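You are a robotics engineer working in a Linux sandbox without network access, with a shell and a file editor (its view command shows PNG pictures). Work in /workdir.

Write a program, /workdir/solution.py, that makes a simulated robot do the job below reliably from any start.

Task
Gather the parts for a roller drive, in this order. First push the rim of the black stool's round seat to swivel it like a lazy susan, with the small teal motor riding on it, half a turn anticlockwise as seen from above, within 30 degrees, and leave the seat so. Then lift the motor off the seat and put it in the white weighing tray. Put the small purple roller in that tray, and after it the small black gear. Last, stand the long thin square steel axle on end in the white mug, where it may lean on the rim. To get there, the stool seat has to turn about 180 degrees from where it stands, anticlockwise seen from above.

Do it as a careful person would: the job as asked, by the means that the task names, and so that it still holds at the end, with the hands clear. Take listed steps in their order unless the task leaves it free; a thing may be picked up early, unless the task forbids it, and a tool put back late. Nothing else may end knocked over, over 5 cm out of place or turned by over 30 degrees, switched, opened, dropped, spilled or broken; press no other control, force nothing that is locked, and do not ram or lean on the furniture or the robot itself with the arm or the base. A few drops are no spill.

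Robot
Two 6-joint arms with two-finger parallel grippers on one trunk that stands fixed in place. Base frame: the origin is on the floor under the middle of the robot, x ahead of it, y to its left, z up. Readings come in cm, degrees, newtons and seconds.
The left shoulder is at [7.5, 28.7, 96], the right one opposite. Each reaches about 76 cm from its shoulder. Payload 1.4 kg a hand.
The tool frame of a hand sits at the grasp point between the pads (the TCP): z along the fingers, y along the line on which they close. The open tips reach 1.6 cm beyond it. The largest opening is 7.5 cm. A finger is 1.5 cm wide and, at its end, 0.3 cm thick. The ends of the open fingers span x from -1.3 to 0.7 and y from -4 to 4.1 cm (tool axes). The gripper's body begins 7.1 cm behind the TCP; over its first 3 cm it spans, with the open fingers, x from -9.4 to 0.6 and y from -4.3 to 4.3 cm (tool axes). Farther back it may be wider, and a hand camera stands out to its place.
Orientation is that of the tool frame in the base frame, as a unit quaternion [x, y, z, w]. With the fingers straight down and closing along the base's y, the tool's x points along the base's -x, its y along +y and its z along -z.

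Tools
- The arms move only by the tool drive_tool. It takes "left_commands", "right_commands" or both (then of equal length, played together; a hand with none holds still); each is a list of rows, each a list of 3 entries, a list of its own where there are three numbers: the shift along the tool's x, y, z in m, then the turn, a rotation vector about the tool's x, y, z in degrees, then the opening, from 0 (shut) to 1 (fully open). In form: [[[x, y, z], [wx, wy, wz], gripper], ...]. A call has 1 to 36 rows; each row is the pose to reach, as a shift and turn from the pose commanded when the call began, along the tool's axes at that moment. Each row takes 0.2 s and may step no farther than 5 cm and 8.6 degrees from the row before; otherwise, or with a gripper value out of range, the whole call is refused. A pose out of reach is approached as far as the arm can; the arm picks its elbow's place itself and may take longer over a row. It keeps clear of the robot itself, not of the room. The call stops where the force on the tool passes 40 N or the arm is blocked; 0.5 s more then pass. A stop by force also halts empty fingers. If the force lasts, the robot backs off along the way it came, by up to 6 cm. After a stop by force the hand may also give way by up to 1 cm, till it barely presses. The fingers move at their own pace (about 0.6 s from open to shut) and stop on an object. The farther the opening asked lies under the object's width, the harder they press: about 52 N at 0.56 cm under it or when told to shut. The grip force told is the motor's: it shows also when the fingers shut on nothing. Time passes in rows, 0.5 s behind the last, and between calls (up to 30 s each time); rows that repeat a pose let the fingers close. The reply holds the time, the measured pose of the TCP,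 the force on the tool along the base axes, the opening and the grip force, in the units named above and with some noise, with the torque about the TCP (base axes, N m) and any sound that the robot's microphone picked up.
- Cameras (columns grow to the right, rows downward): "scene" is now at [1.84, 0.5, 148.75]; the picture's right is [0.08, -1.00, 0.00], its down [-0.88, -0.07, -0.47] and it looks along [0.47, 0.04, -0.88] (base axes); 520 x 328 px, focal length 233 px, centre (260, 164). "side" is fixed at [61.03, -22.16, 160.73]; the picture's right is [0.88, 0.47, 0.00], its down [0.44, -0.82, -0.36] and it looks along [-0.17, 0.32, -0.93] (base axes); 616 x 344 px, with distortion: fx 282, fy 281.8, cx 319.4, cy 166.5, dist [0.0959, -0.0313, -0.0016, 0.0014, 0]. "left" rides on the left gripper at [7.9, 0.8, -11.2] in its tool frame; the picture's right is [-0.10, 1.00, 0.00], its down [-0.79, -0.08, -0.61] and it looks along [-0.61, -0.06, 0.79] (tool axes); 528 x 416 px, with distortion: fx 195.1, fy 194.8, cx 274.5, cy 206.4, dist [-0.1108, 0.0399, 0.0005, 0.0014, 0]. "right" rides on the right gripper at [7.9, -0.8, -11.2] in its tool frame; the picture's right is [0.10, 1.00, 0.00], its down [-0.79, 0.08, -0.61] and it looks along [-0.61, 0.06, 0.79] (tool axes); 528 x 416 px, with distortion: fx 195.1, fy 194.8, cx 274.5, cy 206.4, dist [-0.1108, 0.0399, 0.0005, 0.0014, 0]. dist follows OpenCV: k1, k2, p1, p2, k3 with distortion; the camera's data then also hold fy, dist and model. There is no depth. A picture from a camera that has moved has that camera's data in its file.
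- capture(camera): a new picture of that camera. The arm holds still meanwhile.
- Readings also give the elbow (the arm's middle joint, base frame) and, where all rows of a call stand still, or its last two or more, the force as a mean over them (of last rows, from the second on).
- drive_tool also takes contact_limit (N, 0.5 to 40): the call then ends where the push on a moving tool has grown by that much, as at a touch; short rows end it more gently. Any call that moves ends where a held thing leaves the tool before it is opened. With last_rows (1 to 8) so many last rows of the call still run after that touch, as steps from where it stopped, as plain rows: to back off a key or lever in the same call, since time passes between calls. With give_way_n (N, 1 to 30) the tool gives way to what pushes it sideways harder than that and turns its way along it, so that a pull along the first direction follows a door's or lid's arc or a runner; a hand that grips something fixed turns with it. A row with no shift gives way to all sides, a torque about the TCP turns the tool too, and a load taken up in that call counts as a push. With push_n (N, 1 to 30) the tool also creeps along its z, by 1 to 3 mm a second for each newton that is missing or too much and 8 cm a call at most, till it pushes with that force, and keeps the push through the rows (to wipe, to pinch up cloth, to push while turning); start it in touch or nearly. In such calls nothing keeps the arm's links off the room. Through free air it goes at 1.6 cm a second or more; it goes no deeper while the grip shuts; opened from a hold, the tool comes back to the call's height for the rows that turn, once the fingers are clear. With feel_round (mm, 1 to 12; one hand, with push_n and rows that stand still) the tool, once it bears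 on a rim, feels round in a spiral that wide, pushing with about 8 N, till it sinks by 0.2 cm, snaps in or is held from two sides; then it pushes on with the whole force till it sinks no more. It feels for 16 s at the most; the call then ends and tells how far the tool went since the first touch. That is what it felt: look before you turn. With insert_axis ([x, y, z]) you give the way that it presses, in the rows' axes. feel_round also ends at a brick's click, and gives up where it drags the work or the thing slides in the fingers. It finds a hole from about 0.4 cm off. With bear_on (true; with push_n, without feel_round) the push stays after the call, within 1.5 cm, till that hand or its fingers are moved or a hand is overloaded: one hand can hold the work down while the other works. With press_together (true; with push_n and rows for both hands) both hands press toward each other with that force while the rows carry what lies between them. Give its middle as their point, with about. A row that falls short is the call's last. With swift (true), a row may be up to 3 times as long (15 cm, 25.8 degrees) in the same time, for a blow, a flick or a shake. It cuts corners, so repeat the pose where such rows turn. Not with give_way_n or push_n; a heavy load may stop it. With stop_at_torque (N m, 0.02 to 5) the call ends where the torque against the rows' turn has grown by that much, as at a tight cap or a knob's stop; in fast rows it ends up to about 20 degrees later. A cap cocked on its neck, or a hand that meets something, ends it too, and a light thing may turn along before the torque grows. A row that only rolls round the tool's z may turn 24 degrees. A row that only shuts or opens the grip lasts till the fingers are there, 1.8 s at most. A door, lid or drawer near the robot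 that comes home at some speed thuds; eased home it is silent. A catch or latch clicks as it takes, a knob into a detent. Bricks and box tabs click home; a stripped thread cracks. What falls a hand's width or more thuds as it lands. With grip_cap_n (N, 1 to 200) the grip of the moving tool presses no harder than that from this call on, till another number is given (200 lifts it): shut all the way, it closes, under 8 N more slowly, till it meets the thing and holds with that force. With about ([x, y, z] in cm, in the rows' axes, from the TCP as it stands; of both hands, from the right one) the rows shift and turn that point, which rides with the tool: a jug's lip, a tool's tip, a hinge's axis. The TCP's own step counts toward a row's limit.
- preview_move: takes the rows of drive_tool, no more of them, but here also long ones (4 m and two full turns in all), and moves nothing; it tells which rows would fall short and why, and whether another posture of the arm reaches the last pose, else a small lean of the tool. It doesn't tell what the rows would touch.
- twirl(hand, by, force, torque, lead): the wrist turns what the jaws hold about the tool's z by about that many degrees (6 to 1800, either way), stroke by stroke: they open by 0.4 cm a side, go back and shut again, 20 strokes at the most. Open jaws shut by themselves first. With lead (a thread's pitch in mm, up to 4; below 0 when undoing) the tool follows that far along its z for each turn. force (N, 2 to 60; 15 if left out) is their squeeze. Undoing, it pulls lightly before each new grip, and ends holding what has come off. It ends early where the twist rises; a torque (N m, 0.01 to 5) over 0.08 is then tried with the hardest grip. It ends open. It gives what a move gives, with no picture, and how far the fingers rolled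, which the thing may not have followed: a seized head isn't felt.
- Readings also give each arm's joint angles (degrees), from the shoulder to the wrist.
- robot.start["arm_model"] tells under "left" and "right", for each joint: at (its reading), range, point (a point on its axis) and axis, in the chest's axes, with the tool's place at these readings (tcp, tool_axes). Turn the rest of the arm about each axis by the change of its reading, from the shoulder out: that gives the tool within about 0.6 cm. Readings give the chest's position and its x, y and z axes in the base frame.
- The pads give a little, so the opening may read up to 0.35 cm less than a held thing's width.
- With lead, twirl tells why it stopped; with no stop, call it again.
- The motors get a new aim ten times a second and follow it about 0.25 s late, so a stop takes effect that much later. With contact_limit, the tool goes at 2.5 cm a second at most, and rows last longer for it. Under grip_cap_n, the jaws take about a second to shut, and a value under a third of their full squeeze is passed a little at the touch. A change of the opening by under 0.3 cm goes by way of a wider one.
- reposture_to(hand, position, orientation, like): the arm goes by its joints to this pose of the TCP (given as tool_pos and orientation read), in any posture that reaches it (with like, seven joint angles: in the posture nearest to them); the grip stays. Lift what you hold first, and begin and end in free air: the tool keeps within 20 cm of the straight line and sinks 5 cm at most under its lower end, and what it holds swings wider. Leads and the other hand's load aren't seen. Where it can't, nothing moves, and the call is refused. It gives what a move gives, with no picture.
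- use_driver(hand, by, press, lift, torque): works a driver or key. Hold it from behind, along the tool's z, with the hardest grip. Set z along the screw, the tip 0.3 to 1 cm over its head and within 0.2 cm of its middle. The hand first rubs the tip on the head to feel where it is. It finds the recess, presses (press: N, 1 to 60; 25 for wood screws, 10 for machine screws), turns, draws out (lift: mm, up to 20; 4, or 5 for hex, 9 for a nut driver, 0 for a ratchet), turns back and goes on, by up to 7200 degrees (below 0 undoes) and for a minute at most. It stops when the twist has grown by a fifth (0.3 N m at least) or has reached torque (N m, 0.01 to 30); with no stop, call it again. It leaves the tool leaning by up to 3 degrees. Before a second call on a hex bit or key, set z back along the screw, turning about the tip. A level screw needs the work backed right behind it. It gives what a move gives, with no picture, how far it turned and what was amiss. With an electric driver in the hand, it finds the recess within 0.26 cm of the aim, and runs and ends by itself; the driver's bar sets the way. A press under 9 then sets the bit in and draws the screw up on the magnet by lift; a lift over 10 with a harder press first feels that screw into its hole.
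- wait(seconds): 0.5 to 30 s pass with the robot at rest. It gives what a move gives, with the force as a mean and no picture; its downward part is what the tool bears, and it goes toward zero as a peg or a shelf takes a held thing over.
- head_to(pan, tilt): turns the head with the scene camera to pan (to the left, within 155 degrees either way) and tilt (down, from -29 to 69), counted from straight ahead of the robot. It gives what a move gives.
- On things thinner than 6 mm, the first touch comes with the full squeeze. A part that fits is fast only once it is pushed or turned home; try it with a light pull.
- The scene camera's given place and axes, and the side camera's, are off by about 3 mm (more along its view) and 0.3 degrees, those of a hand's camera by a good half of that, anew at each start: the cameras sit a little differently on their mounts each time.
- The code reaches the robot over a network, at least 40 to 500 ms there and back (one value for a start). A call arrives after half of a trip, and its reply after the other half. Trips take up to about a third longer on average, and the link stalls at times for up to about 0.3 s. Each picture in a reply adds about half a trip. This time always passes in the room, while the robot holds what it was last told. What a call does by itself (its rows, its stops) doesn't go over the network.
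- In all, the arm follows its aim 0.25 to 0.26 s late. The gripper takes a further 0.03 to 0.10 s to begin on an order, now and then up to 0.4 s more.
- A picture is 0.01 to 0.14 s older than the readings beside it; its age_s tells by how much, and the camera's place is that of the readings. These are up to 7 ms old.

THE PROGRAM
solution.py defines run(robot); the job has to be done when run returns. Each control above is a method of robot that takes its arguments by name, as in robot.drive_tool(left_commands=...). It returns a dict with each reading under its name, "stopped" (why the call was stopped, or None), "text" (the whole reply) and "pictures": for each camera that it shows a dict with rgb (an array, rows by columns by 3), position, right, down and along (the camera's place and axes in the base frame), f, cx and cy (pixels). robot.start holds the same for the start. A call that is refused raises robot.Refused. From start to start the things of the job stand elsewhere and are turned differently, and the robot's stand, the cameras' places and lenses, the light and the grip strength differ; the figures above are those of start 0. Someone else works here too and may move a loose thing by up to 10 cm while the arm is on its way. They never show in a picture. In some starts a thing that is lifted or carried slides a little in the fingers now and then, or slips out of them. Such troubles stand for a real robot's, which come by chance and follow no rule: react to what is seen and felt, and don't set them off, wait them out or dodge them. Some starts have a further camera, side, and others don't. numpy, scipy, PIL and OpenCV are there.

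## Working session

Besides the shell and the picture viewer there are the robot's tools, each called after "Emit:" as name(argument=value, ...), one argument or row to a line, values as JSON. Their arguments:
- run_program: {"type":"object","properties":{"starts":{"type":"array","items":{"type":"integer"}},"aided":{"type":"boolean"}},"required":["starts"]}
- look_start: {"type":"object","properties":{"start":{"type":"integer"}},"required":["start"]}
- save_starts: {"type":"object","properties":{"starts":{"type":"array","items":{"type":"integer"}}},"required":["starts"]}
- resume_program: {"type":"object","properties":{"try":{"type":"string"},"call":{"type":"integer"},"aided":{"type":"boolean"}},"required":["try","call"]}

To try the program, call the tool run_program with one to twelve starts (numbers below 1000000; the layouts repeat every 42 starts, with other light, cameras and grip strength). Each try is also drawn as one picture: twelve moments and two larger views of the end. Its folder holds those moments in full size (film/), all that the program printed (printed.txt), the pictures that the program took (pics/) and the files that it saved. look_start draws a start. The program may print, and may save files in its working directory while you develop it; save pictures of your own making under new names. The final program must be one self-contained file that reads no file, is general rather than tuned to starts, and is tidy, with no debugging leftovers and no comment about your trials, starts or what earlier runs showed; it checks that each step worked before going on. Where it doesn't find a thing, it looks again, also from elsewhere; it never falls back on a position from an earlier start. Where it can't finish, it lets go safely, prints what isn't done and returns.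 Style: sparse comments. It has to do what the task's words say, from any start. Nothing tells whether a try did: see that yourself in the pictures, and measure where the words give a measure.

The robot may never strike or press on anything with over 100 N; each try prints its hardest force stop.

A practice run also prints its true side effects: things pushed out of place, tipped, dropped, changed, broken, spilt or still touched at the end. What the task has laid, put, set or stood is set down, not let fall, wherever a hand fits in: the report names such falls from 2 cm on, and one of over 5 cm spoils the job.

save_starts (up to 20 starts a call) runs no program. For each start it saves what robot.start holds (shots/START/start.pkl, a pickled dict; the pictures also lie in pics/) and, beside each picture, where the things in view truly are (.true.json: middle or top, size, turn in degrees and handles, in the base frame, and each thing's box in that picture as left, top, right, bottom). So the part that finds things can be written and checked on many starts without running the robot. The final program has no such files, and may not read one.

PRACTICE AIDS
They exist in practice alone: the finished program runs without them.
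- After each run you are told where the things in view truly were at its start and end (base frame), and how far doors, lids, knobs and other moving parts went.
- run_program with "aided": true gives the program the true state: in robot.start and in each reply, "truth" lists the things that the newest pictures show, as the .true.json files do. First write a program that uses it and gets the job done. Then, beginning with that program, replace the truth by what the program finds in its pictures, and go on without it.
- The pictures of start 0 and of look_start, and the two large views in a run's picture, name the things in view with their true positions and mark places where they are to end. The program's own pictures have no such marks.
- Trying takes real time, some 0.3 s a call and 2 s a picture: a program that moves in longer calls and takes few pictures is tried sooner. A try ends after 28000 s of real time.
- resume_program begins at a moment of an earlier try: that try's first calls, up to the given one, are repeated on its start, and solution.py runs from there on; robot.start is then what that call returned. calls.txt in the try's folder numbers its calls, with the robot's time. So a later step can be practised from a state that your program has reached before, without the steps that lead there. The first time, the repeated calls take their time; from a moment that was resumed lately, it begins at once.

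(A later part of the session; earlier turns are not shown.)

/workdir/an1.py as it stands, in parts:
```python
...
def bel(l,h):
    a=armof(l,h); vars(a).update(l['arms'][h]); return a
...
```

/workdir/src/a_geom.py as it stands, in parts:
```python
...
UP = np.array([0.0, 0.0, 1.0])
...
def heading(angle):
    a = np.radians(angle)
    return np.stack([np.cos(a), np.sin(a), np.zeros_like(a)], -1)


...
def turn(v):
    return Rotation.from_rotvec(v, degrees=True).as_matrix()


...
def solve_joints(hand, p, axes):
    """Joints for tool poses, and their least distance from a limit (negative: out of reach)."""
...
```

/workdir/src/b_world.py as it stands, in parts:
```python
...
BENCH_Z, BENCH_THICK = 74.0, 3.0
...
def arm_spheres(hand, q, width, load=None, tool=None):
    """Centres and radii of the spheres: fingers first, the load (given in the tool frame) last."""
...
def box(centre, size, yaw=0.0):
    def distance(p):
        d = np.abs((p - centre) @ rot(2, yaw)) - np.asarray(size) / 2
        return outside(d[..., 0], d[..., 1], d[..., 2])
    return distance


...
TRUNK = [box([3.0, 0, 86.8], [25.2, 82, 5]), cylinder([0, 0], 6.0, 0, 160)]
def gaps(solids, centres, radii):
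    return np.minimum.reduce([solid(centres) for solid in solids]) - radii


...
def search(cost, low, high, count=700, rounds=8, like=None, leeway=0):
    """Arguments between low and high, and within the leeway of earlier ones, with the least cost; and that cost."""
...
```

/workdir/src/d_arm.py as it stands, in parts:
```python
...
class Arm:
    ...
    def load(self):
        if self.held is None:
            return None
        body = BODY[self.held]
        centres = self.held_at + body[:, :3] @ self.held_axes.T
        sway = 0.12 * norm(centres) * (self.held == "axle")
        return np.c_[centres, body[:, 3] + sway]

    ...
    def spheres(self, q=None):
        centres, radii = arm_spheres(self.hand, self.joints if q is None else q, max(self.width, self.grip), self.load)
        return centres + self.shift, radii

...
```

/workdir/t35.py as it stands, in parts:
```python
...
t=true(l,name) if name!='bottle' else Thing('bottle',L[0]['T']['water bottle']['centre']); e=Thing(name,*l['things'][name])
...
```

```bash
cd /workdir && cat an1.py | head -40; cat src/a_geom.py; sed -n 1,200p src/b_world.py
```

```text
from pv import *
def bel(l,h):
    a=armof(l,h); vars(a).update(l['arms'][h]); return a
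if __name__=='__main__':
  for run in sorted(sum([glob.glob(f'runs/{p}*') for p in sys.argv[1:]],[])):
    run=run[5:]; L=LL(run); print('==',run)
    for i,l in enumerate(L):
        if l['tag'].startswith('down'):
            n=l['tag'].split()[1]; a=bel(l,l['cam']); B=Thing('tray',*l['things']['tray']); T=true(L[i-1],'tray'); T.yaw=B.yaw+wrap(T.yaw-B.yaw,180)
            b=B.local(a.pos+a.axes@a.held_at); t=T.local(true(l,n).pos)
            print(i,n,'believed',b,'true',t,'err(base)',rot(2,B.yaw)@(t-b),'tray moved',true(l,'tray').pos-T.pos,'after',true(L[i+1],'tray').pos-T.pos,'elbow',a.joints[2],'fall',round(true(l,n).pos[2]-true(L[i+1],n).pos[2],1))
        if 'look_at_foot' in l['tag'] or 'watch_mug' in l['tag'] or l['tag']=='standing':
            h=[h for h in SIDE if l['arms'][h]['held']][0]; a=bel(l,h)
            print(i,l['tag'][:18],'axle mid rel mug believed',a.pos+a.axes@a.held_at-l['things']['mug'][0],'true',true(l,'axle').pos-true(l,'mug').pos,'tilt',l['T'][NAMES['axle']]['tilt'],'q',a.joints.round())
"""Swivels the stool seat, puts motor, roller and gear in the tray and stands the axle in the mug.

Lengths are in cm and angles in degrees, in the base frame unless said otherwise.
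"""
import contextlib
import copy
import functools

import cv2
import numpy as np
from scipy import ndimage
from scipy.spatial.transform import Rotation

UP = np.array([0.0, 0.0, 1.0])


def unit(v):
    v = np.asarray(v, float)
    return v / np.maximum(np.linalg.norm(v, axis=-1, keepdims=True), 1e-9)


def norm(v):
    return np.linalg.norm(v, axis=-1)


def hinge(x):
    return np.maximum(x, 0)


def wrap(angle, period=360.0):
    return (angle + period / 2) % period - period / 2


def heading(angle):
    a = np.radians(angle)
    return np.stack([np.cos(a), np.sin(a), np.zeros_like(a)], -1)


def bearing(v):
    return np.degrees(np.arctan2(v[..., 1], v[..., 0]))


def at_height(p, z):
    p = np.array(p, float)
    p[..., 2] = z
    return p


def rot(axis, angle):
    """Rotation matrices about the x (0), y (1) or z (2) axis."""
    a = np.radians(np.asarray(angle, float))
    m = np.zeros(a.shape + (3, 3))
    i, j = (axis + 1) % 3, (axis + 2) % 3
    m[..., axis, axis] = 1
    m[..., i, i] = m[..., j, j] = np.cos(a)
    m[..., j, i] = np.sin(a)
    m[..., i, j] = -np.sin(a)
    return m


def rotvec(m):
    return Rotation.from_matrix(m).as_rotvec(degrees=True)


def turn(v):
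    return Rotation.from_rotvec(v, degrees=True).as_matrix()


def combos(*values):
    return [g.ravel() for g in np.meshgrid(*[np.asarray(v, float) for v in values], indexing="ij")]


# Kinematics. Joints, alike for both arms: yaw, shoulder, elbow, wrist pitch, wrist yaw, roll.
SIDE = {"left": 1.0, "right": -1.0}
BASE = {hand: np.array([6.0, 30.0 * s, 96.0]) for hand, s in SIDE.items()}
SHOULDER_OUT, UPPER_ARM, FOREARM, ELBOW_BEND, WRIST_LINK = 2.0, 26.4, 25.224, 13.76, 7.4
WRIST_TO_TCP = np.array([4.4, 0.0, 16.63])
TOOL_AHEAD = rot(1, 90)
# Near a straight elbow the readings of pose and force cannot be trusted.
SURE_ELBOW = 45.0
JOINT_LOW = np.array([-140.0, -88, 28, -88, -80, -118])
JOINT_HIGH = np.array([140.0, 118, 175, 88, 80, 118])
STRETCHED = np.cos(np.radians(JOINT_LOW[2] - ELBOW_BEND))


def links(hand, q):
    """Origin and axes of upper arm, forearm, wrist link and tool."""
    q = np.asarray(q, float)
    yaw = rot(2, q[..., 0])
    shoulder = BASE[hand] + SHOULDER_OUT * yaw[..., 0]
    upper = yaw @ rot(1, q[..., 1] - 90)
    elbow = shoulder + UPPER_ARM * upper[..., 0]
    fore = upper @ rot(1, q[..., 2] - ELBOW_BEND)
    wrist = elbow + FOREARM * fore[..., 0]
    link = fore @ rot(1, q[..., 3] + ELBOW_BEND)
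    tool = link @ rot(2, q[..., 4]) @ rot(0, q[..., 5]) @ TOOL_AHEAD
    tcp = wrist + WRIST_LINK * link[..., 0] + tool @ WRIST_TO_TCP
    return (shoulder, upper), (elbow, fore), (wrist, link), (tcp, tool)


def tool_pose(hand, q):
    return links(hand, q)[3]


def solve_joints(hand, p, axes):
    """Joints for tool poses, and their least distance from a limit (negative: out of reach)."""
    w = p - axes @ WRIST_TO_TCP - BASE[hand]
    yaw = bearing(w)
    m = rot(2, -yaw) @ axes @ TOOL_AHEAD.T
    pitch = np.arctan2(-m[..., 2, 0], m[..., 0, 0])
    side = np.degrees(np.arcsin(np.clip(m[..., 1, 0], -1, 1)))
    roll = np.degrees(np.arctan2(-m[..., 1, 2], m[..., 1, 1]))
    out = norm(w[..., :2]) - SHOULDER_OUT - WRIST_LINK * np.cos(pitch)
    high = w[..., 2] + WRIST_LINK * np.sin(pitch)
    cos = (out ** 2 + high ** 2 - UPPER_ARM ** 2 - FOREARM ** 2) / (2 * UPPER_ARM * FOREARM)
    bend = np.arccos(np.clip(cos, -1, STRETCHED))
    shoulder = np.degrees(np.arctan2(out, high) - np.arctan2(FOREARM * np.sin(bend), UPPER_ARM + FOREARM * np.cos(bend)))
    elbow = np.degrees(bend) + ELBOW_BEND
    q = np.stack([yaw, shoulder, elbow, wrap(np.degrees(pitch) + 90 - shoulder - elbow), side, roll], -1)
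    slack = np.minimum((q - JOINT_LOW) * [1, 1, 2, 1, 1, 1], JOINT_HIGH - q).min(-1)
    return q, slack - 100 * hinge(cos - STRETCHED)


def hand_axes(yaw, tilt=0.0, lean=0.0):
    """Fingers down, camera behind as seen along yaw; tilt swings the fingers forward, lean to the left."""
    return rot(2, yaw) @ rot(0, lean) @ rot(1, 180 - np.asarray(tilt, float))


def wrist_axes(hand, p, pitch, swing, roll):
    """Tool axes near p with the wrist link pitched down, and the wrist swung and rolled."""
    return rot(2, bearing(p - BASE[hand])) @ rot(1, pitch) @ rot(2, swing) @ rot(0, roll) @ TOOL_AHEAD


# The arm as spheres (x, y, z, radius) in the frames of its links. Fingers count y from their pad.
FINGER = np.array([(x, y, z, radius) for front, back, y, z, radius in [
    (0.45, -1.0, 0.15, 1.4, 0.2), (0.4, -1.25, 0.2, 0.7, 0.28), (0.3, -1.5, 0.3, 0, 0.35), (0.2, -1.8, 0.4, -0.7, 0.45),
    (0.1, -2.2, 0.5, -1.6, 0.57), (-0.1, -2.9, 0.7, -2.8, 0.8), (-0.3, -4.2, 0.9, -4.4, 1.0), (-0.6, -4.4, 1.3, -6.5, 1.4)]
    for x in (front, back)] + [(-8.0, 1.3, -6.8, 1.3)])
PALM = np.array([(x, y, -8.6, 1.8) for x in (-1.0, -4.4, -7.8) for y in (-3, 0, 3)]
                + [(-4.4, 0, -11.5, 3.4), (-4.4, 0, -16.5, 3.6), (-8.0, 0, -10.5, 2.0),
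                   (1.0, 0, -12.4, 1.0), (3.5, 0, -12.4, 1.0), (6.0, 0, -12.4, 1.2),
                   (8.5, 0.8, -12.0, 1.35), (8.5, -0.8, -12.0, 1.35)])
ARM_LINKS = (np.array([(x, 0, 0, 3.8) for x in (10, 15, 20)] + [(26.4, 0, 0, 4.5)]),
             np.array([(1.4 + 23.8 * t, 0, 5.8 * (1 - t), 3.8) for t in (0, 0.17, 0.34, 0.5, 0.67, 0.84)]),
             np.array([(0, 0, 0, 4.6), (7.4, 0, 4.2, 3.7), (7.4, 0, 6.8, 3.7), (4.8, 0, 6.8, 3.2)]))
FINGERS = 2 * len(FINGER)
FULL_OPEN = 7.5

BENCH_Z, BENCH_THICK = 74.0, 3.0
SEAT_Z, SEAT_RADIUS = 49.5, 15.0
MOTOR = np.array([6.2, 3.9, 3.3])
TRAY, TRAY_WALL, TRAY_FLOOR = np.array([12.5, 9.5, 4.5]), 0.35, 0.3
MUG_FLOOR = 0.7
AXLE_LENGTH = 20.1
OBLONGS = {"motor": MOTOR, "tray": TRAY, "axle": [AXLE_LENGTH, 0.6, 0.6]}
RADIUS = {"roller": 1.25, "gear": 2.0, "mug": 3.9, "bottle": 3.3}
CLUTTER_HEIGHT, BOTTLE_BERTH = 5.0, 1.5
PARTS, TALL = ("motor", "roller", "gear"), ("mug", "bottle")
GRIP_WIDTH = {"motor": 3.9, "roller": 2.5, "gear": 3.95, "axle": 0.6}
HEIGHT = {"motor": 3.3, "roller": 2.0, "gear": 1.3, "axle": 0.6, "tray": 4.5, "mug": 9.5, "bottle": 21.6}
BODY = {"motor": np.c_[np.transpose(combos([-2.7, -1.35, 0, 1.35, 2.7], [-1.55, 0, 1.55], [-1.25, 1.25])), [0.4] * 30],
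        "roller": np.c_[0.3 * heading(np.arange(0.0, 360, 90)), [1.0] * 4],
        "gear": np.c_[1.4 * heading(np.arange(0.0, 360, 36)), [0.65] * 10],
        "axle": np.c_[np.outer(np.linspace(-9.7, 9.7, 15), [1, 0, 0]), [0.35] * 15]}


def arm_spheres(hand, q, width, load=None, tool=None):
    """Centres and radii of the spheres: fingers first, the load (given in the tool frame) last."""
    frames = links(hand, q)
    tool = tool or frames[3]
    finger = FINGER + [0, width / 2, 0, 0]
    parts = [(np.vstack([finger, finger * [1, -1, 1, 1], PALM]), tool)] + list(zip(ARM_LINKS, frames))
    if load is not None:
        parts.append((load, tool))
    centres = [o[..., None, :] + s[:, :3] @ np.swapaxes(axes, -1, -2) for s, (o, axes) in parts]
    return np.concatenate(centres, -2), np.concatenate([s[:, 3] for s, _ in parts])


# Solids are functions that give the signed distance of points.
def outside(*excess):
    return np.sqrt(sum(np.maximum(e, 0) ** 2 for e in excess)) + np.minimum(np.maximum.reduce(excess), 0)


def box(centre, size, yaw=0.0):
    def distance(p):
        d = np.abs((p - centre) @ rot(2, yaw)) - np.asarray(size) / 2
        return outside(d[..., 0], d[..., 1], d[..., 2])
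    return distance


def cylinder(centre, radius, low, high):
    def distance(p):
        radial = np.hypot(p[..., 0] - centre[0], p[..., 1] - centre[1])
        return outside(radial - radius, np.abs(p[..., 2] - (low + high) / 2) - (high - low) / 2)
    return distance


def balls(centres, radii):
    def distance(p):
        square = (p ** 2).sum(-1)[..., None] - 2 * p @ centres.T + (centres ** 2).sum(-1)
        return (np.sqrt(np.maximum(square, 0)) - radii).min(-1)
    return distance


class Thing:
    """A thing's middle and turn."""

    def __init__(self, name, pos, yaw=0.0):
        self.name, self.pos, self.yaw = name, np.array(pos, float), float(yaw)

    def place(self, local):
        return self.pos + np.asarray(local) @ rot(2, self.yaw).T

    def local(self, p):
        return (p - self.pos) @ rot(2, self.yaw)

    def swung(self, pivot, angle, shift=0.0):
        return Thing(self.name, pivot + rot(2, angle) @ (self.pos - pivot) + shift, self.yaw + angle)

    def corners(self, spare=0.0):
        if self.name in OBLONGS:
            flat = np.transpose(combos([-1, 1], [-1, 1], [0])) * (np.array(OBLONGS[self.name]) / 2 + spare)
        else:
            flat = heading(np.arange(0.0, 360, 30)) * (RADIUS[self.name] + spare)
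        return self.place(np.vstack([flat + k * (HEIGHT[self.name] / 2 + spare) * UP for k in (-1, 1)]))

    def distance(self, p):
        half = HEIGHT[self.name] / 2
        if self.name == "tray":
            x, y, z = np.moveaxis(np.abs(self.local(p)) - TRAY / 2, -1, 0)
            return outside(np.abs(outside(x, y) + TRAY_WALL / 2) - TRAY_WALL / 2, z)
        if self.name in OBLONGS:
            return box(self.pos, OBLONGS[self.name], self.yaw)(p)
        d = cylinder(self.pos, RADIUS[self.name], self.pos[2] - half, self.pos[2] + half)(p)
        if self.name == "mug":
            d = np.minimum(d, box(self.place([5.7, 0, 0.5]), [4, 3, 7.4], self.yaw)(p))
        return d - BOTTLE_BERTH * (self.name == "bottle")


TRUNK = [box([3.0, 0, 86.8], [25.2, 82, 5]), cylinder([0, 0], 6.0, 0, 160)]


def gaps(solids, centres, radii):
    return np.minimum.reduce([solid(centres) for solid in solids]) - radii


def plan_path(start, goal, clearance, margin, gain):
    """Joint waypoints that keep the margin, or from an end that has less, gain so much on it with each cm."""
    weight = np.array([0.9, 0.9, 0.7, 0.45, 0.35, 0.25])
    ends = np.array([start, goal], float)
    at_ends = clearance(ends) - 0.3

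    def length(a, b):
        return norm((a - b) * weight)

    def free(a, b):
        q = np.linspace(a, b, int(length(a, b) / 1.2) + 2)
        need = np.minimum((at_ends + gain * length(q[:, None], ends)).min(1), margin)
        return bool((clearance(q) >= need).all())

    if free(*ends):
        return list(ends)
    rng = np.random.default_rng(0)
    trees = [[[ends[0]]], [[ends[1]]]]
    for step in range(3000):
        mine, other = trees[step % 2], trees[1 - step % 2]
        around = ends[0] + rng.random() * (ends[1] - ends[0])
        aim = np.clip(around + rng.normal(0, rng.choice([15, 40]), 6), JOINT_LOW + 4, JOINT_HIGH - 4)
        aim[2] = max(aim[2], SURE_ELBOW)
        branch = mine[np.argmin(length(np.array([b[-1] for b in mine]), aim))]
        aim = branch[-1] + (aim - branch[-1]) * min(1, rng.choice([8, 25]) / max(length(branch[-1], aim), 1e-6))
        if not free(branch[-1], aim):
            continue
        mine.append(branch + [aim])
        facing = other[np.argmin(length(np.array([b[-1] for b in other]), aim))]
        if free(aim, facing[-1]):
            path = (mine[-1] + facing[::-1])[::-1 if step % 2 else 1]
            break
    else:
        return None
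    for _ in range(60):
        i, j = sorted(rng.choice(len(path) - 1, 2, replace=False))
        a, b = (path[k] + rng.random() * (path[k + 1] - path[k]) for k in (i, j))
        if free(a, b):
            path = path[:i + 1] + [a, b] + path[j + 1:]
    return path


def search(cost, low, high, count=700, rounds=8, like=None, leeway=0):
    """Arguments between low and high, and within the leeway of earlier ones, with the least cost; and that cost."""
    rng = np.random.default_rng(0)
    low, high = np.array(low, float), np.array(high, float)
    if like is not None:
        low, high, count = np.maximum(low, like - leeway), np.minimum(high, like + leeway), count // 2
    x = rng.uniform(low, high, (6 * count, len(low)))
    for k in range(rounds):
        costs = cost(*x.T)
        elite = x[np.argsort(costs)[:count // 20]]
        spread = (high - low) * 0.1 * 0.05 ** (k / (rounds - 1))
        x = elite[rng.integers(len(elite), size=count)] + rng.normal(size=(count, len(low))) * spread
        x = np.vstack([elite, np.clip(x, low, high)])
    return elite[0], float(costs.min())
```

```bash
cd /workdir && cat t35.py; cat > t38.py <<'E'
from an1 import *
run,h,n=sys.argv[1],sys.argv[2],int(sys.argv[3])
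M=pickle.load(open(f'runs/{run}/moves.pkl','rb')); L=LL(run)
seat,by,edge=L[-1]['room']; print(seat,by,edge)
bench=box(heading(by)*(edge+50)+UP*(BENCH_Z-BENCH_THICK/2),[100,400,BENCH_THICK],by)
m=[m for m in M if m['n']==n][0]; A=bel(m,h); p0,r0=A.aim
for i,(s,w,g) in enumerate(m['k'][h+'_commands']):
    p=p0+r0@s*100; r=r0@turn(w); q,sl=solve_joints(h,p,r)
    c,ra=arm_spheres(h,q,A.width,A.load); g=gaps([bench],c,ra); t=gaps(TRUNK,c,ra)
    print(i+1,p,q.round(),'bench',g.min().round(1),g.argmin(),'trunk',t.min().round(1))
c,ra=A.spheres(); g=gaps([bench],c,ra); print(A.joints,g.min(),g.argmin(),c[g.argmin()],len(g))
E
python3 t38.py 024_start1002 left 64; sed -n 62,67p runs/024_start1002/calls.txt
```

```text
from an1 import *
run,h,n=sys.argv[1],sys.argv[2],int(sys.argv[3]); name=sys.argv[4]
M=pickle.load(open(f'runs/{run}/moves.pkl','rb')); L=LL(run); l=[x for x in L if x['n']<=n][-1]
t=true(l,name) if name!='bottle' else Thing('bottle',L[0]['T']['water bottle']['centre']); e=Thing(name,*l['things'][name])
for m in M:
    if n-2<=m['n']<=n:
        A=bel(m,h); print(m['n'],m['tag'][:5])
        for row in m['k'][h+'_commands'][::(1 if m['n']==n else 6)]:
            p=A.aim[0]+A.aim[1]@row[0]*100; r=A.aim[1]@turn(row[1]); q=solve_joints(h,p,r)[0]; c,ra=A.spheres(q)
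            g=t.distance(c)-ra; i=g.argmin(); print('  ',p.round(),q.round(),'gap',g.min().round(1),(e.distance(c)-ra).min().round(1),'sphere',i-FINGERS,c[i].round(1))
[49.61 -0.23 46.3 ] 0.44999999999999885 54.40835867661648
1 [48.38 -5.26 58.65] [-45.  84.  67.   4.  31. -76.] bench 3.0 33 trunk 4.0
2 [47.4  -6.53 59.1 ] [-46.  83.  66.   6.  30. -75.] bench 3.6 33 trunk 4.1
3 [46.61 -8.42 60.1 ] [-48.  82.  65.   7.  29. -73.] bench 4.2 33 trunk 4.3
4 [ 46.88 -10.38  61.6 ] [-49.  81.  64.   6.  29. -72.] bench 4.2 33 trunk 4.4
5 [ 47.05 -12.31  63.16] [-50.  80.  63.   5.  29. -71.] bench 4.3 33 trunk 4.6
6 [ 47.13 -14.2   64.77] [-51.  80.  61.   5.  29. -69.] bench 4.6 33 trunk 4.7
7 [ 47.11 -16.05  66.44] [-52.  79.  60.   4.  28. -68.] bench 5.2 65 trunk 4.8
8 [ 47.   -17.85  68.14] [-53.  78.  59.   3.  28. -67.] bench 4.2 65 trunk 5.0
9 [ 46.81 -19.61  69.9 ] [-54.  77.  58.   3.  28. -66.] bench 3.9 65 trunk 5.1
10 [ 46.53 -21.3   71.69] [-55.  76.  57.   2.  28. -65.] bench 3.8 66 trunk 5.3
11 [ 46.8  -22.62  73.77] [-56.  75.  56.   1.  28. -64.] bench 3.5 66 trunk 5.5
12 [ 47.07 -23.84  75.92] [-56.  74.  54.   1.  28. -63.] bench 3.4 68 trunk 5.6
13 [ 47.28 -24.99  78.11] [-57.  73.  53.  -0.  28. -62.] bench 3.6 70 trunk 5.8
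14 [ 47.42 -26.06  80.35] [-57.  72.  52.  -1.  27. -62.] bench 4.8 70 trunk 6.0
15 [ 48.47 -25.69  81.64] [-56.  71.  51.  -0.  27. -60.] bench 5.4 70 trunk 6.1
16 [ 50.29 -24.02  81.91] [-54.  71.  51.   1.  26. -57.] bench 5.2 76 trunk 6.2
17 [ 52.03 -22.27  82.2 ] [-52.  70.  50.   3.  26. -54.] bench 5.1 82 trunk 6.3
18 [ 53.7  -20.45  82.5 ] [-50.  70.  50.   4.  25. -51.] bench 4.9 88 trunk 6.3
19 [ 55.3  -18.58  82.81] [-48.  69.  49.   6.  24. -48.] bench 4.8 94 trunk 6.4
20 [ 56.82 -16.64  83.14] [-46.  69.  49.   7.  23. -45.] bench 5.1 94 trunk 6.5
21 [ 58.26 -14.64  83.47] [-44.  68.  48.   9.  23. -42.] bench 5.5 94 trunk 6.6
22 [ 59.63 -12.59  83.81] [-42.  68.  48.  10.  22. -39.] bench 5.8 94 trunk 6.7
23 [ 60.91 -10.49  84.17] [-39.  67.  47.  12.  21. -37.] bench 6.2 94 trunk 6.7
24 [62.1  -8.34 84.53] [-37.  67.  47.  13.  21. -34.] bench 6.6 94 trunk 6.8
[-43.8  70.9  49.   28.5   5.2 -36.2] 1.6057029213340557 69 [ 52.51 -12.1   74.17] 95
62 265.2 s drive_tool
63 267.1 s drive_tool
64 283.8 s drive_tool
65 290.4 s drive_tool
66 290.6 s capture
67 294.8 s drive_tool
```

```bash
cd /workdir && cat src/f_eyes.py; cat st.py; cat t27.py
```

```text
CLOSE_MATCH = {"motor": 0.5, "roller": 0.68, "gear": 0.7, "axle": 0.55, "tray": 0.38, "mug": 0.45}


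class Eyes(Room):
    """Finds things from the head, and from close by measures how far a hand is off its readings."""

    def __init__(self, robot):
        super().__init__(robot)
        self.close_match, self.false_axles = dict(CLOSE_MATCH), []

    def snap(self, camera):
        view = View(self.robot.capture(camera=camera)["pictures"][camera])
        if camera in self.arms:
            arm = self.arms[camera]
            view = view.but(pos=arm.pos + arm.skew @ (view.pos - arm.read_pose()[0]), axes=arm.skew @ view.axes)
        else:
            view = view.without(grid([5, 16.2], np.linspace(-41.5, 41.5, 9), 89.3).reshape(-1, 3))
        for hand, arm in self.arms.items():
            arm.mask(view, 0.2 if hand == camera else 1.0)
        return view

    def turn_head(self, pan):
        self.readings.update(self.robot.head_to(pan=float(pan), tilt=52))

    def survey(self):
        for hand in SIDE:
            self.park(hand)
        for pan in (self.readings["head pan, tilt"][0], 0, -45, 45):
            self.turn_head(pan)
            seat = spot_seat(self.snap("scene"))
            if seat is not None:
                self.turn_head(bearing(seat))
                view = self.snap("scene")
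                seat = spot_seat(view)
            bench = seat is not None and spot_bench(view, seat)
            if bench:
                break
        else:
            raise Setback("the stool at the bench is not in sight")
        self.seat, (self.bench_yaw, self.edge) = seat, bench
        self.clutter = Clutter(view, self.on_bench(np.array([2, -90, 0])), self.bench_yaw)
        for aside in (14, -14, 0):
            if all([name in self.things or self.spot(view, name) for name in SPOTTERS]):
                break
            self.turn_head(bearing(seat) + aside)
            view = self.snap("scene")
        for name in ("tray", "mug", "motor"):
            if name not in self.things:
                self.find(name)
        return True

    def on_bench(self, local):
        """Points counted from the bench's edge before the seat."""
        axes = rot(2, self.bench_yaw)
        return (local + [self.edge, self.seat @ axes[:, 1], BENCH_Z]) @ axes.T

    def spot(self, view, name, everywhere=True):
        """Looks for a thing near its last place and then on the rest of bench and seat, and notes where it is."""
        last, z = self.things.get(name), HEIGHT[name] / 2
        bench = self.on_bench(grid(np.arange(0.5, 44, 0.6), np.arange(-45, 45, 0.6), z).reshape(-1, 3))
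        seat = disc(at_height(self.seat, SEAT_Z + z), SEAT_RADIUS - 0.5, 0.6)
        if name in PARTS and "tray" in self.things:
            bench = bench[(np.abs(self.things["tray"].local(bench)) > TRAY / 2 + 1).any(1)]
        for place in self.false_axles * (name == "axle"):
            view = view.without(place)
        regions = [seat, bench] if name == "motor" else [bench]
        nearby = [spots[norm(spots - last.pos) < (23 if name == "axle" else 12)] for spots in regions] if last else []
        for spots in nearby + regions * everywhere:
            spots = spots[view.shows(spots)] if len(spots) else spots
            thing = len(spots) and SPOTTERS[name](view, spots)
            if thing:
                break
        else:
            return False
        if last and name == "tray":
            thing.yaw = last.yaw + wrap(thing.yaw - last.yaw, 180)
            for part in filter(self.in_tray, PARTS):
                self.things[part] = self.things[part].swung(last.pos, thing.yaw - last.yaw, thing.pos - last.pos)
        self.things[name] = thing
        self.clutter.leave_out(view, thing)
        return True

    def outlooks(self, target):
        """Views of a place: from the head, from the head turned and with both arms away, and from the free hands."""
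        for hand, arm in self.arms.items():
            if self.hides(hand, arm.joints, target, 7 if target[2] < BENCH_Z else 20):
                self.step_aside(hand, target)
        view = self.snap("scene")
        for name, thing in list(self.things.items()):
            if name != "motor" and (name == "tray" or not self.in_tray(name)) and view.shows(thing.corners()).all():
                self.spot(view, name, everywhere=False)
        yield view
        for hand in SIDE:
            self.step_aside(hand, target)
        for aside in (12, 0):
            self.turn_head(bearing(self.seat) + aside)
            yield self.snap("scene")
        for hand in sorted(SIDE, key=lambda h: norm(target - BASE[h])):
            if not self.arms[hand].held:
                self.step_aside(other(hand), target)
                self.face(hand, target, 35, -UP)
                yield self.snap(hand)

    def find(self, name):
        target = self.things[name].pos if name in self.things else self.on_bench(np.array([15, 0, 0]))
        if not any(self.spot(view, name) for view in self.outlooks(target)):
            raise Unseen(f"the {name} is not in sight")
        return self.things[name]

    def register(self, hand, name, leeway=1.0):
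        """Corrects the hand's readings by where its camera shows a thing. Gives the corrected view, if the thing is there."""
        arm, thing, view = self.arms[hand], self.things[name], self.snap(hand)
        score, shift, skew = match_close(view, OUTLINES[name], thing.pos, rot(2, thing.yaw), arm.pos,
                                         leeway * np.array([1.6, 1.6, 0.35 if name == "axle" else 1.0]), 4 * leeway * (name in OBLONGS))
        print(f"  close {name} {hand} {score:.2f} shift {shift} skew {rotvec(skew).round(1)}")  # DEBUG
        if score < self.close_match[name] or norm(shift) > 5 * leeway:
            return None
        view = view.but(pos=arm.pos + shift + skew @ (view.pos - arm.pos), axes=skew @ view.axes)
        arm.shift, arm.skew = arm.shift + shift, skew @ arm.skew
        return view

    def look_close(self, hand, name, leeway=1.0):
        view, expected = self.register(hand, name, leeway), self.things[name]
        if view is None:
            self.back_off()
            if norm(self.find(name).pos - expected.pos) < 1.5:
                if name == "axle":
                    self.false_axles.append(expected.corners(0.5))
                else:
                    self.close_match[name] = max(0.85 * self.close_match[name], 0.72 * CLOSE_MATCH[name])
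            raise Setback(f"the {name} did not show where it was expected")
        return view

    def look_into_tray(self, name):
        """Whether a part lies in the tray; notes where it and the earlier ones lie."""
        tray = self.things["tray"]
        for hand in sorted(SIDE, key=lambda h: norm(tray.pos - BASE[h]) + 0.3 * norm(tray.pos - self.arms[h].pos)):
            self.park(other(hand))
            self.face(hand, tray.pos, 24, -UP)
            view, seen = self.look_close(hand, "tray"), {}
            for part in PARTS[:PARTS.index(name) + 1]:
                thing = spot_in_tray(view, tray, part, seen.values())
                if thing:
                    seen[part] = thing
            self.things.update(seen)
            if name in seen:
                return True
        return False

    def look_at_offer(self, hand):
        """Where this hand, going by its camera, has to take the axle that the other one holds out."""
        giver, view = self.arms[other(hand)], self.snap(hand)
        middle, axes = giver.pos + giver.axes @ giver.held_at, giver.axes @ giver.held_axes
        point = middle + axes[:, 0] * (AXLE_LENGTH / 2 - STUB)
        score, shift, skew = match_close(view, OUTLINES["held axle"], middle, axes, point, np.full(3, 1.6), coarse=1.2)
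        print(f"  offer {score:.2f} {-shift @ self.arms[hand].axes}")  # DEBUG
        if score < 0.45:
            raise Setback("the axle does not show between the hands")
        return view.pos + unit(point - skew.T @ shift - view.pos) * norm(point - view.pos)

    def look_at_foot(self, hand, before):
        """For each of two cameras that shows the hanging axle: the way across its sight, and how far the free end is off that way."""
        arm, mug = self.arms[hand], self.things["mug"]
        views = self.look_close(other(hand), "mug", 0.4), self.snap("scene")
        if self.spot(views[1], "mug", everywhere=False) and norm(self.things["mug"].pos - mug.pos) > 1.2:
            raise Setback("the mug has moved")
        self.things["mug"] = mug
        middle, down = arm.pos + arm.axes @ arm.held_at, arm.axes @ arm.held_axes[:, 0]
        expected = middle + AXLE_LENGTH / 2 * down
        scores, foot = match_hanging([view.news(old) for view, old in zip(views, before)], expected, expected - (AXLE_LENGTH - STUB) * down)
        print("  foot", np.array(scores), foot - mug.pos, foot - expected)  # DEBUG
        ways = [unit(np.cross(foot - view.pos, UP)) for view, score in zip(views, scores) if score > 0.25]
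        return [(way, way @ (foot - expected)) for way in ways]

    def sees_standing(self, watcher, before):
        views = self.register(watcher, "mug", 0.4) or self.snap(watcher), self.snap("scene")
        near, far = (standing_score(view.news(old), self.things["mug"]) for view, old in zip(views, before))
        print(f"  standing {near:.2f} {far:.2f}")  # DEBUG
        return near > 0.27 or far > 0.42


import pickle,glob,time,sys,os,io,contextlib
exec(''.join(open('/workdir/src/'+f).read() for f in('a_geom.py','b_world.py','c_view.py','c_look.py','c_spot.py','d_arm.py','e_room.py','f_eyes.py','g_job.py')))
from lv import LL
from mont import mont
np.set_printoptions(precision=2,suppress=True,linewidth=200)
NAMES={'motor':'spare motor','roller':'roller','gear':'small spur gear','axle':'square axle','tray':'weighing tray','mug':'mug','seat':'stool seat','bottle':'water bottle'}
def true(l,n):
    t=l['T'][NAMES[n]]; p=np.array(t['centre']); yaw=t.get('yaw',0)+90*(n=='motor')
    return Thing(n,p-1.9*heading(yaw)*(n=='mug'),yaw)
class R:
    Refused=KeyError
    def __init__(s,l): s.start=l['r']; s.l=l
    def capture(s,camera): return {'pictures':{camera:s.l['pic']}}
def job_at(l):
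    j=Job(R(l)); j.seat,j.bench_yaw,j.edge=l['room']; j.things={n:Thing(n,*v) for n,v in l['things'].items()}
    for h in SIDE: vars(j.arms[h]).update(l['arms'][h])
    return j
from t22 import *
def draw(j):
    im=np.full((220,260,3),255,np.uint8); tr=j.things['tray']
    def px(p): d=(p-tr.pos)[...,:2]; return np.stack([130-13*d[...,1],110-13*d[...,0]],-1).astype(np.int32)
    cv2.polylines(im,[cv2.convexHull(px(tr.corners()))],True,(0,0,0),2)
    for n,c in zip(PARTS,((150,150,0),(200,0,200),(0,0,0))): cv2.polylines(im,[cv2.convexHull(px(j.things[n].corners()))],True,c,2)
    h=min(SIDE,key=lambda h:norm((tr.pos-BASE[h])[:2])); cv2.line(im,tuple(px(tr.pos+7*unit(BASE[h]-tr.pos)).tolist()),tuple(px(BASE[h]).tolist()),(0,0,255),1)
    return im
ims=[];lab=[]
for s in map(int,sys.argv[1:]):
    j=layout(s); tr=j.things['tray']; h=min(SIDE,key=lambda h:norm((tr.pos-BASE[h])[:2]))
    print(s,h,f"d {norm((tr.pos-BASE[h])[:2]):.1f} {norm((tr.pos-BASE[other(h)])[:2]):.1f}",fill(j,h),flush=True); ims.append(draw(j)); lab.append(str(s))
mont(ims,'v/m.png',5,1.0,lab)
```

```bash
cd /workdir && for d in runs/01[4-9]_* runs/02*; do [ -f $d/out.txt ] && grep "tray has" $d/out.txt | tail -3 | python3 -c "
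import sys,re
o=[]
for l in sys.stdin:
    m=re.search(r'tray has (\w+) .*true local \[(.*)\] tilt (\S+)',l); v=[float(x) for x in m[2].split()]; o.append((m[1],v,float(m[3])))
if any(v[2]>0.6 for n,v,t in o): print('$d',o)
"; done; ls -d runs/01[4-9]_* runs/02* | wc -l; grep -l "STOP" runs/01[4-9]_*/out.txt runs/02*/out.txt | wc -l;  grep "STOP" runs/01[6-9]_*/out.txt runs/02*/out.txt | grep -v "held thing" | cut -c1-260
```

```text
runs/017_start106 [('motor', [-2.18, 0.66, -0.3], 0.0), ('roller', [-4.32, -2.76, -0.6], 41.0), ('gear', [-2.68, 1.07, 2.0], 0.0)]
runs/017_start111 [('motor', [1.32, -0.69, -0.3], 0.0), ('roller', [-3.0, 2.1, -0.9], 0.0), ('gear', [2.9, 1.69, 2.0], 0.0)]
runs/017_start68 [('motor', [-0.74, -0.95, -0.3], 0.0), ('roller', [-3.1, 2.79, -0.9], 0.0), ('gear', [-3.09, -1.62, 2.0], 0.0)]
runs/017_start78 [('motor', [-0.77, 0.24, -0.3], 0.0), ('roller', [3.09, -1.46, -0.9], 0.0), ('gear', [3.6, -1.45, 0.7], 0.0)]
runs/018_start68 [('motor', [-0.82, 0.36, -0.3], 0.0), ('roller', [-2.85, -2.85, -0.9], 0.0), ('gear', [-2.49, 1.67, 2.0], 0.0)]
runs/019_start153 [('motor', [1.16, 0.61, -0.3], 0.0), ('roller', [2.94, -3.01, -0.9], 0.0), ('gear', [2.4, 0.4, 2.0], 0.0)]
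runs/020_start195 [('motor', [0.66, 0.79, -0.3], 0.0), ('roller', [4.77, 2.37, -0.6], 90.0), ('gear', [3.18, 1.76, 2.0], 0.0)]
runs/020_start58 [('motor', [2.68, 0.33, -0.3], 0.0), ('roller', [-2.55, -0.72, -0.6], 42.0), ('gear', [0.88, -0.93, 2.0], 0.0)]
75
13
runs/017_start48/out.txt:  STOP 15 stopped in row 15 (left hand): the force on the tool passed its limit at 40 N (the readings are from after the stop); the commanded pose is now the measured one ['drive', 'run_through', 'stroke', 'turn_seat']
runs/017_start48/out.txt:  STOP 28 stopped in row 12 (left hand): the force on the tool passed its limit at 40 N (the readings are from after the stop); the commanded pose is now the measured one ['drive', 'run_through', 'stroke', 'turn_seat']
runs/018_start48/out.txt:  STOP 51 stopped in row 13 (left hand): the force on the tool passed its limit at 40 N (the readings are from after the stop); the commanded pose is now the measured one ['drive', 'run_through', 'stroke', 'turn_seat']
runs/018_start48/out.txt:  STOP 202 stopped in row 3 (right hand): the force on the tool passed its limit at 40 N (the readings are from after the stop); the commanded pose is now the measured one ['drive', 'run_through', 'line', 'settle', 'pick:axle', 'stand_
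runs/020_start58/out.txt:  STOP 15 stopped in row 15 (left hand): the force on the tool passed its limit at 40 N (the readings are from after the stop); the commanded pose is now the measured one ['drive', 'run_through', 'stroke', 'turn_seat']
runs/020_start97/out.txt:  STOP 85 stopped in row 2 (left hand): the force on the tool passed its limit at 40 N (the readings are from after the stop); the commanded pose is now the measured one ['drive', 'run_through', 'follow', 'travel', 'go', 'face', 'look_
runs/021_start82/out.txt:  STOP 38 stopped in row 13 (left hand): the force on the tool passed its limit at 40 N (the readings are from after the stop); the commanded pose is now the measured one ['drive', 'run_through', 'stroke', 'turn_seat']
runs/024_start1002/out.txt:  STOP 64 stopped in row 24 (left hand): the arm was blocked; the commanded pose is now the measured one ['drive', 'run_through', 'follow', 'travel', 'go', 'face', 'put_in_tray:motor', 'gather:motor']
```

```bash
cd /workdir && cat src/c_spot.py; cat t22.py; cat pv.py | head -30
```

```text
def grid(xs, ys, z=0.0):
    return np.stack(np.broadcast_arrays(np.asarray(xs)[:, None], np.asarray(ys), z), -1)


def disc(centre, radius, step):
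    steps = np.arange(-radius, radius + step, step)
    spots = grid(steps, steps).reshape(-1, 3)
    return centre + spots[norm(spots) <= radius]


def best_of(options, least):
    score, thing = max(options, key=lambda option: option[0], default=(0, None))
    return thing if score > least else None


def tone(view, inside, around):
    """Brightness and purpleness of some points against those around."""
    red, green, blue = view.colours(inside).mean(0) / (np.percentile(view.colours(around), 70, axis=0) + 1)
    return (red + green + blue) / 3, (red + blue) / 2 - green


def pale(view, spots, radius):
    """The spots whose near side is mostly about as bright as the bench."""
    spots = spots[view.shows(spots)]
    if not len(spots):
        return spots
    near = spots + radius * unit((view.pos - spots) * [1, 1, 0]) - 1.5 * UP
    grey = view.colours(near[:, None] + ring(radius, 10)).mean(-1)
    return spots[np.mean(grey > 0.55 * np.percentile(grey, 65), 1) > 0.65]


def spot_seat(view):
    spots = grid(np.arange(10, 85, 1.2), np.arange(-70, 70, 1.2), SEAT_Z - 3.2).reshape(-1, 3)
    return next((pos for score, pos, _ in sweep(view, OUTLINES["seat"], spots) if score > 0.48), None)


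def spot_bench(view, seat):
    """Direction of the bench and distance of its front edge, which runs somewhere near the seat."""
    def score(yaw, beyond, sigma):
        return OUTLINES["bench"].score(view, at_height(seat, BENCH_Z) + beyond[:, None] * heading(yaw), rot(2, yaw), sigma)

    yaws, beyonds = combos(np.arange(-80, 80, 1), np.arange(-12, 25, 0.7))
    i = np.argmax(score(yaws, beyonds, 1.2))
    yaws, beyonds = combos(yaws[i] + np.arange(-1.5, 1.6, 0.15), beyonds[i] + np.arange(-1.5, 1.6, 0.1))
    scores = score(yaws, beyonds, 0)
    i = np.argmax(scores)
    return (yaws[i], seat @ heading(yaws[i]) + beyonds[i]) if scores[i] > 0.5 else None


def spot_tray(view, spots):
    for score, pos, yaw in sweep(view, OUTLINES["far tray"], pale(view, spots, 3.0), np.arange(0, 180, 10))[:1]:
        if score > 0.35:
            return Thing("tray", pos, yaw)


def handle_yaw(view, pos):
    """Where a mug's handle points; one that does not show is behind the mug."""
    behind = bearing(pos - view.pos)
    options = [(0.18, behind)]
    for yaws, hidden, doubt in ((behind + np.arange(-108, 109, 2), Thing("mug", pos).corners(0.4), 0.0),
                                (behind + np.arange(110, 251, 2), pos + ring(4.4, z=4.75), 0.2)):
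        scores = OUTLINES["handle"].score(view.without(hidden), np.tile(pos, (len(yaws), 1)), rot(2, yaws))
        options += zip(scores - doubt, yaws)
    return max(options)[1]


def spot_mug(view, spots):
    for score, pos, _ in sweep(view, OUTLINES["mug"], pale(view, spots, 2.5))[:1]:
        if score > 0.52:
            return Thing("mug", pos, handle_yaw(view, pos))


def spot_motor(view, spots):
    for score, pos, yaw in sweep(view, OUTLINES["motor"], spots, np.arange(0, 360, 20))[:1]:
        if score > 0.42:
            return Thing("motor", pos, yaw)


def spot_wheel(view, spots, name):
    radius = RADIUS[name]
    options = []
    for score, pos, _ in sweep(view, OUTLINES[name], spots):
        bright, purple = tone(view, disc(pos, 0.85 * radius, 0.25), pos + ring(radius + 2))
        if (purple > 0.008 and purple + bright / 10 > 0.05) if name == "roller" else (purple < 0.02 and bright < 0.42):
            options.append((score, Thing(name, pos)))
    return best_of(options, 0.8)


def spot_axle(view, spots):
    spots = spots[norm(view.sample(view.field(DARK_LINE, 0), view.project(spots))[0, :, :2]) > 0.5]
    options = []
    for score, end, yaw in sweep(view, OUTLINES["axle end"], spots, np.arange(0, 360, 5), count=30):
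        axle = Thing("axle", end + AXLE_LENGTH / 2 * heading(yaw), yaw)
        colours = view.colours(axle.place(grid(np.linspace(-9.5, 9.5, 30), [-2, -0.9, 0, 0.9, 2])))
        colours /= np.percentile(colours[:, ::4], 75, axis=(0, 1)) + 1
        grey = colours.mean(-1)
        broken, crowded = np.mean(grey[:, 2] > 0.9), np.mean(grey[:8, ::4] < 0.75)
        tinted = np.mean(np.ptp(colours[:, 1:4], axis=-1).max(1) > 0.25)
        options.append((score - broken - 0.3 * crowded - 0.5 * tinted, axle))
    return best_of(options, 0.43)


def spot_bottle(view, spots):
    """A clear bottle on any of the spots, known by its small yellow cap and the green band of its label."""
    def seen(offsets):
        p = spots[:, None] + offsets
        return np.moveaxis(view.colours(p) / np.median(view.colours(spots), 0), -1, 0) * view.shows(p)

    def yellow(offsets):
        red, green, blue = seen(offsets + (HEIGHT["bottle"] / 2 - 0.6) * UP)
        return np.clip((np.minimum(red, 1.2 * green) - blue) / 0.7, 0, 1).mean(1)

    red, green, blue = seen(3.1 * heading(bearing(view.pos - spots))[:, None] + np.outer(np.arange(-9, 4, 0.5), UP))
    band = np.clip(green - np.maximum(red, blue), 0, 0.12)[:, 5:15].max(1)
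    scores = yellow(disc(0 * UP, 1.5, 0.5)) - yellow(ring(2.8)) + 2 * band - np.median(np.abs(blue - 0.95), 1)
    return best_of([(scores.max(), Thing("bottle", spots[np.argmax(scores)]))], 0.72)


def spot_in_tray(view, tray, name, others):
    """A part in the tray by its colour, however it lies."""
    view = view.within(tray.place(oblong(-5.9, 5.9, 8.8, TRAY[2] / 2)))
    for thing in others:
        view = view.without(thing.corners(0.1))
    if not view.open.any():
        return None
    red, green, blue = np.moveaxis(blur(view.rgb, 1) / np.percentile(view.rgb[view.open > 0], 65, axis=0), 2, 0)
    grey = (red + green + blue) / 3
    purple, teal = (red + blue) / 2 - green > 0.065 * (grey + 0.3), (green + blue) / 2 - red > 0.1 * (grey + 0.3)
    patch = {"motor": teal & ~purple, "roller": purple, "gear": (grey < 0.52) & ~purple & ~teal}[name]
    room, z = TRAY[:2] / 2 - GRIP_WIDTH[name] / 2, TRAY_FLOOR + (HEIGHT[name] - TRAY[2]) / 2
    spots = tray.place(grid(*(np.arange(-r, r, 0.3) for r in room), z).reshape(-1, 3))
    body = view.project(spots[:, None] + disc(0 * UP, GRIP_WIDTH[name] / 2, 0.25))
    fill = view.sample(((1.3 * patch - 0.3) * view.open).astype(np.float32), body).mean(1)
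    print("    in tray", name, round(fill.max(), 2))  # DEBUG
    if fill.max() > 0.1:
        return (name == "motor" and spot_motor(view, spots)) or Thing(name, spots[fill > 0.9 * fill.max()].mean(0))


def pointing(way):
    z = unit(way)
    y = unit(np.cross(z, [1.0, 0, 0]))
    return np.stack([np.cross(y, z), y, z], -1)


def streak(news, start, way, reach):
    """How clearly each stretch of a line shows as a new thin streak, from nought to one."""
    p = start[:, None] + reach[:, None] * way[:, None]
    aside = unit(np.cross(way, start - news.pos))[:, None] * (0.5 + 2 * norm(p - news.pos)[..., None] / news.focal[0])
    left, right, *middle = (news.colours(p + k * aside)[..., 0] for k in (-1, 1, -0.25, 0.25))
    return (np.minimum(left, right) - np.mean(middle, 0)) / 200 * news.shows(p)


def match_hanging(views, foot, top):
    """The scores in each view of a rod that is expected from foot to top, and its foot as seen."""
    def seen(news, feet, axes):
        along = streak(news, feet, axes[..., 2], np.arange(-3.75, 12, 0.5))
        return (along[:, 8:] @ np.linspace(1.5, 0.5, 24) - along[:, :8].sum(1)) / 24

    def score(feet, axes, _=0):
        doubt = norm((feet - foot) / 3) ** 2 + norm((feet + norm(top - foot) * axes[..., 2] - top) / [1.5, 1.5, 4]) ** 2
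        return sum(seen(news, feet, axes) for news in views) - doubt / 20

    rng = np.random.default_rng(0)
    feet = foot + rng.normal(size=(12000, 3)) * [2.5, 2.5, 1.8]
    axes = pointing(top + rng.normal(size=feet.shape) * 1.3 - feet)
    starts = peaks(score(feet, axes), feet, 0.8, 20)
    _, feet, axes = climb(score, feet[starts], axes[starts], np.diag([0.3, 0.3, 0.5, 1.5, 1.5, 0]), [1.2] * 6 + [0.6] * 3 + [0] * 3)
    return [seen(news, feet[:1], axes[:1])[0] for news in views], feet[0]


def standing_score(news, mug):
    """How clearly a rod shows that sticks out of the mug."""
    spot, aside, lean = combos(np.arange(0, 360, 6), np.arange(-40, 41, 10), np.arange(2, 40, 2))
    start, way = mug.pos + HEIGHT["mug"] / 2 * UP + 3 * heading(spot), (rot(2, spot + aside) @ rot(1, lean))[..., 2]
    broadside = norm(np.cross(way, unit(start - news.pos))) > 0.35
    return (streak(news, start, way, np.arange(0, 8, 0.5)).mean(1) * broadside).max()


SPOTTERS = {"tray": spot_tray, "mug": spot_mug, "motor": spot_motor, "axle": spot_axle, "bottle": spot_bottle,
            "roller": lambda view, spots: spot_wheel(view, spots, "roller"),
            "gear": lambda view, spots: spot_wheel(view, spots, "gear")}


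class Clutter:
    """What else is on the bench, as a solid: taken to be low beside the job's things and tall farther off."""

    def __init__(self, view, corner, yaw):
        self.corner, self.axes = corner, rot(2, yaw)
        self.spots = corner + grid(np.arange(56.0), np.arange(180.0)) @ self.axes.T
        colours, shown = view.colours(self.spots), view.shows(self.spots)
        colours = colours / np.median(colours[shown], 0)
        odd = shown & ((colours.mean(-1) < 0.55) | (np.ptp(colours, axis=-1) > 0.2))
        self.heights, self.field = 30.0 * ndimage.binary_opening(odd, np.ones((2, 2))), None

    def leave_out(self, view, thing):
        itself = view.sample(view.hull(thing.corners(0.7)), view.project(self.spots))
        away = thing.distance(at_height(self.spots, thing.pos[2])) if thing.name != "bottle" else np.inf
        self.heights, self.field = np.minimum(self.heights * (1 - itself), CLUTTER_HEIGHT + hinge(away - 16)), None

    def __call__(self, p):
        if self.field is None:
            self.field = ndimage.distance_transform_edt(np.arange(40) >= self.heights[..., None]) - 0.7
        cells = (p - self.corner) @ self.axes
        within = np.clip(cells, 0, np.array(self.field.shape) - 1)
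        return ndimage.map_coordinates(self.field, np.moveaxis(within, -1, 0), order=1) + norm(cells - within)


from st import *
from tab import truth
def layout(s):
    d=pickle.load(open(f'shots/{s}/start.pkl','rb')); l={'T':truth(s),'r':d}
    j=Job(R(l)); j.seat=np.array(l['T']['stool seat']['centre']); j.bench_yaw=-45.*(j.seat[1]<-15); j.edge=j.seat@heading(j.bench_yaw)+EDGE0
    j.things={n:true(l,n) for n in NAMES if n not in('seat','bottle')}
    j.things['bottle']=Thing('bottle',at_height(j.seat+rot(2,j.bench_yaw)@[12,35,0],84.8))
    return j
L=LL('013_start54')[3]; EDGE0=L['room'][2]-L['room'][0][0]
def hold(j,h,name):
    a=j.arms[h]; a.grip=0; a.held=name; a.held_at=np.array([0.5,0,1.5]) if name=='motor' else np.array([0.3,0,0.5 if name=='roller' else 0.9]); a.held_axes=rod_axes(180-TILT)
    j.readings[h+'_gripper_width']=GRIP_WIDTH[name]-0.15; j.things.pop(name)
TILT=35
def fill(j,h):
    out=[]
    for name in PARTS:
        hold(j,h,name); a=j.arms[h]
        try:
            with contextlib.redirect_stdout(io.StringIO()) as f: way,p,axes=j.tray_plan(h)
        except Setback: j.things[name]=Thing(name,[0,0,0]); a.held=None; out.append('FAIL '+f.getvalue()); continue
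        c=p+axes@a.held_at; z=74.3+HEIGHT[name]/2
        j.things[name]=Thing(name,at_height(c,z),bearing(axes@a.held_axes[:,0])); a.held=None
        out.append(f"{float(f.getvalue().split()[4]):5.1f} f{c[2]-z:.1f} p{way[3]:.0f} r{way[5]:4.0f} e{a.solve(p,axes)[0][2]:.0f} m{gaps([j.things['mug'].distance],*a.spheres(a.solve(p,axes)[0])).min():.1f}/{gaps([j.things['mug'].distance],*a.spheres(a.solve(p,axes)[0])).argmin()-FINGERS}")
    return ' | '.join(out)
if __name__=='__main__':
  for s in map(int,sys.argv[1:]):
    for most in (0,4):
        j=layout(s); tr=j.things['tray']; h=min(SIDE,key=lambda h:norm((tr.pos-BASE[h])[:2]))
        shifts=disc(0*UP,most,0.5) if most else np.zeros((1,3)); walls=tr.place(np.array(loop(oblong(-6.25,6.25,9.5,-1.8),1))[:,0])
        room=gaps(j.loose('tray','motor'),walls+shifts[:,None],0).min(1)
        k=np.argmin(hinge(norm((tr.pos+shifts-BASE[h])[:,:2])-66)+gap_cost(room,3)+0.2*norm(shifts)); tr.pos+=shifts[k]
        print(s,most,shifts[k][:2],f"room {room[k]:.1f} d {norm((tr.pos-BASE[h])[:2]):.1f}",fill(j,h),flush=True)
import pickle,glob,time,sys,os
exec(''.join(open('/workdir/src/'+f).read() for f in('a_geom.py','b_world.py','c_view.py','c_look.py','c_spot.py')))
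from lv import LL
from mont import mont
np.set_printoptions(precision=2,suppress=True,linewidth=200)
NAMES={'motor':'spare motor','roller':'roller','gear':'small spur gear','axle':'square axle','tray':'weighing tray','mug':'mug','seat':'stool seat'}
RUNS=['007_start0','007_start12','007_start14']+[f'008_start{s}' for s in (1,2,5,10,13,20,23,25,34,35,37,39)]
def true(l,n):
    t=l['T'][NAMES[n]]; p=np.array(t['centre']); yaw=t.get('yaw',0)+90*(n=='motor')
    return Thing(n,p-1.9*heading(yaw)*(n=='mug'),yaw)
def draw(view,o,pos,axes,half=None,size=260,gain=1):
    c=view.project(pos); half=half or int(1.5*o.radius*view.focal[0]/norm(pos-view.pos))+4; k=size/2/half
    im=cv2.warpAffine(np.clip(view.rgb[:,:,::-1]*gain*(.75+.25*view.open[...,None]),0,255).astype('u1'),np.array([[k,0,size/2-k*c.real],[0,k,size/2-k*c.imag]]),(size,size),flags=cv2.INTER_CUBIC)
    eye=(view.pos-pos)@axes
    for (P,S,A,B),_ in o.groups:
        v=(((eye-P)*A).sum(1)>0)!=(((eye-P)*B).sum(1)>0)
        for u in (view.project(pos+P[v]@axes.T)-c)*k: cv2.circle(im,(int(round(size/2+u.real)),int(round(size/2+u.imag))),1,(0,0,255),-1)
    return im
exec(open('/workdir/src/d_arm.py').read())
def armof(l,h): return Arm(None,h,l['r'])
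def seen(T,axes,tcp,shift,skew): return tcp+skew.T@(T-tcp-shift),skew.T@axes
def viewof(l,held=None):
    v=View(l['pic'])
    for h in SIDE:
        a=armof(l,h)
        if held and h==l['cam']:
            t=true(l,held); a.held=held; a.held_at=np.array([-.2,0,.9]); a.held_axes=rot(1,-30)
        a.mask(v,.2 if h==l['cam'] else 1.0)
    return v
PLATE=np.transpose(combos([-9.6,15.6],[-41,41],[89.3]))
```

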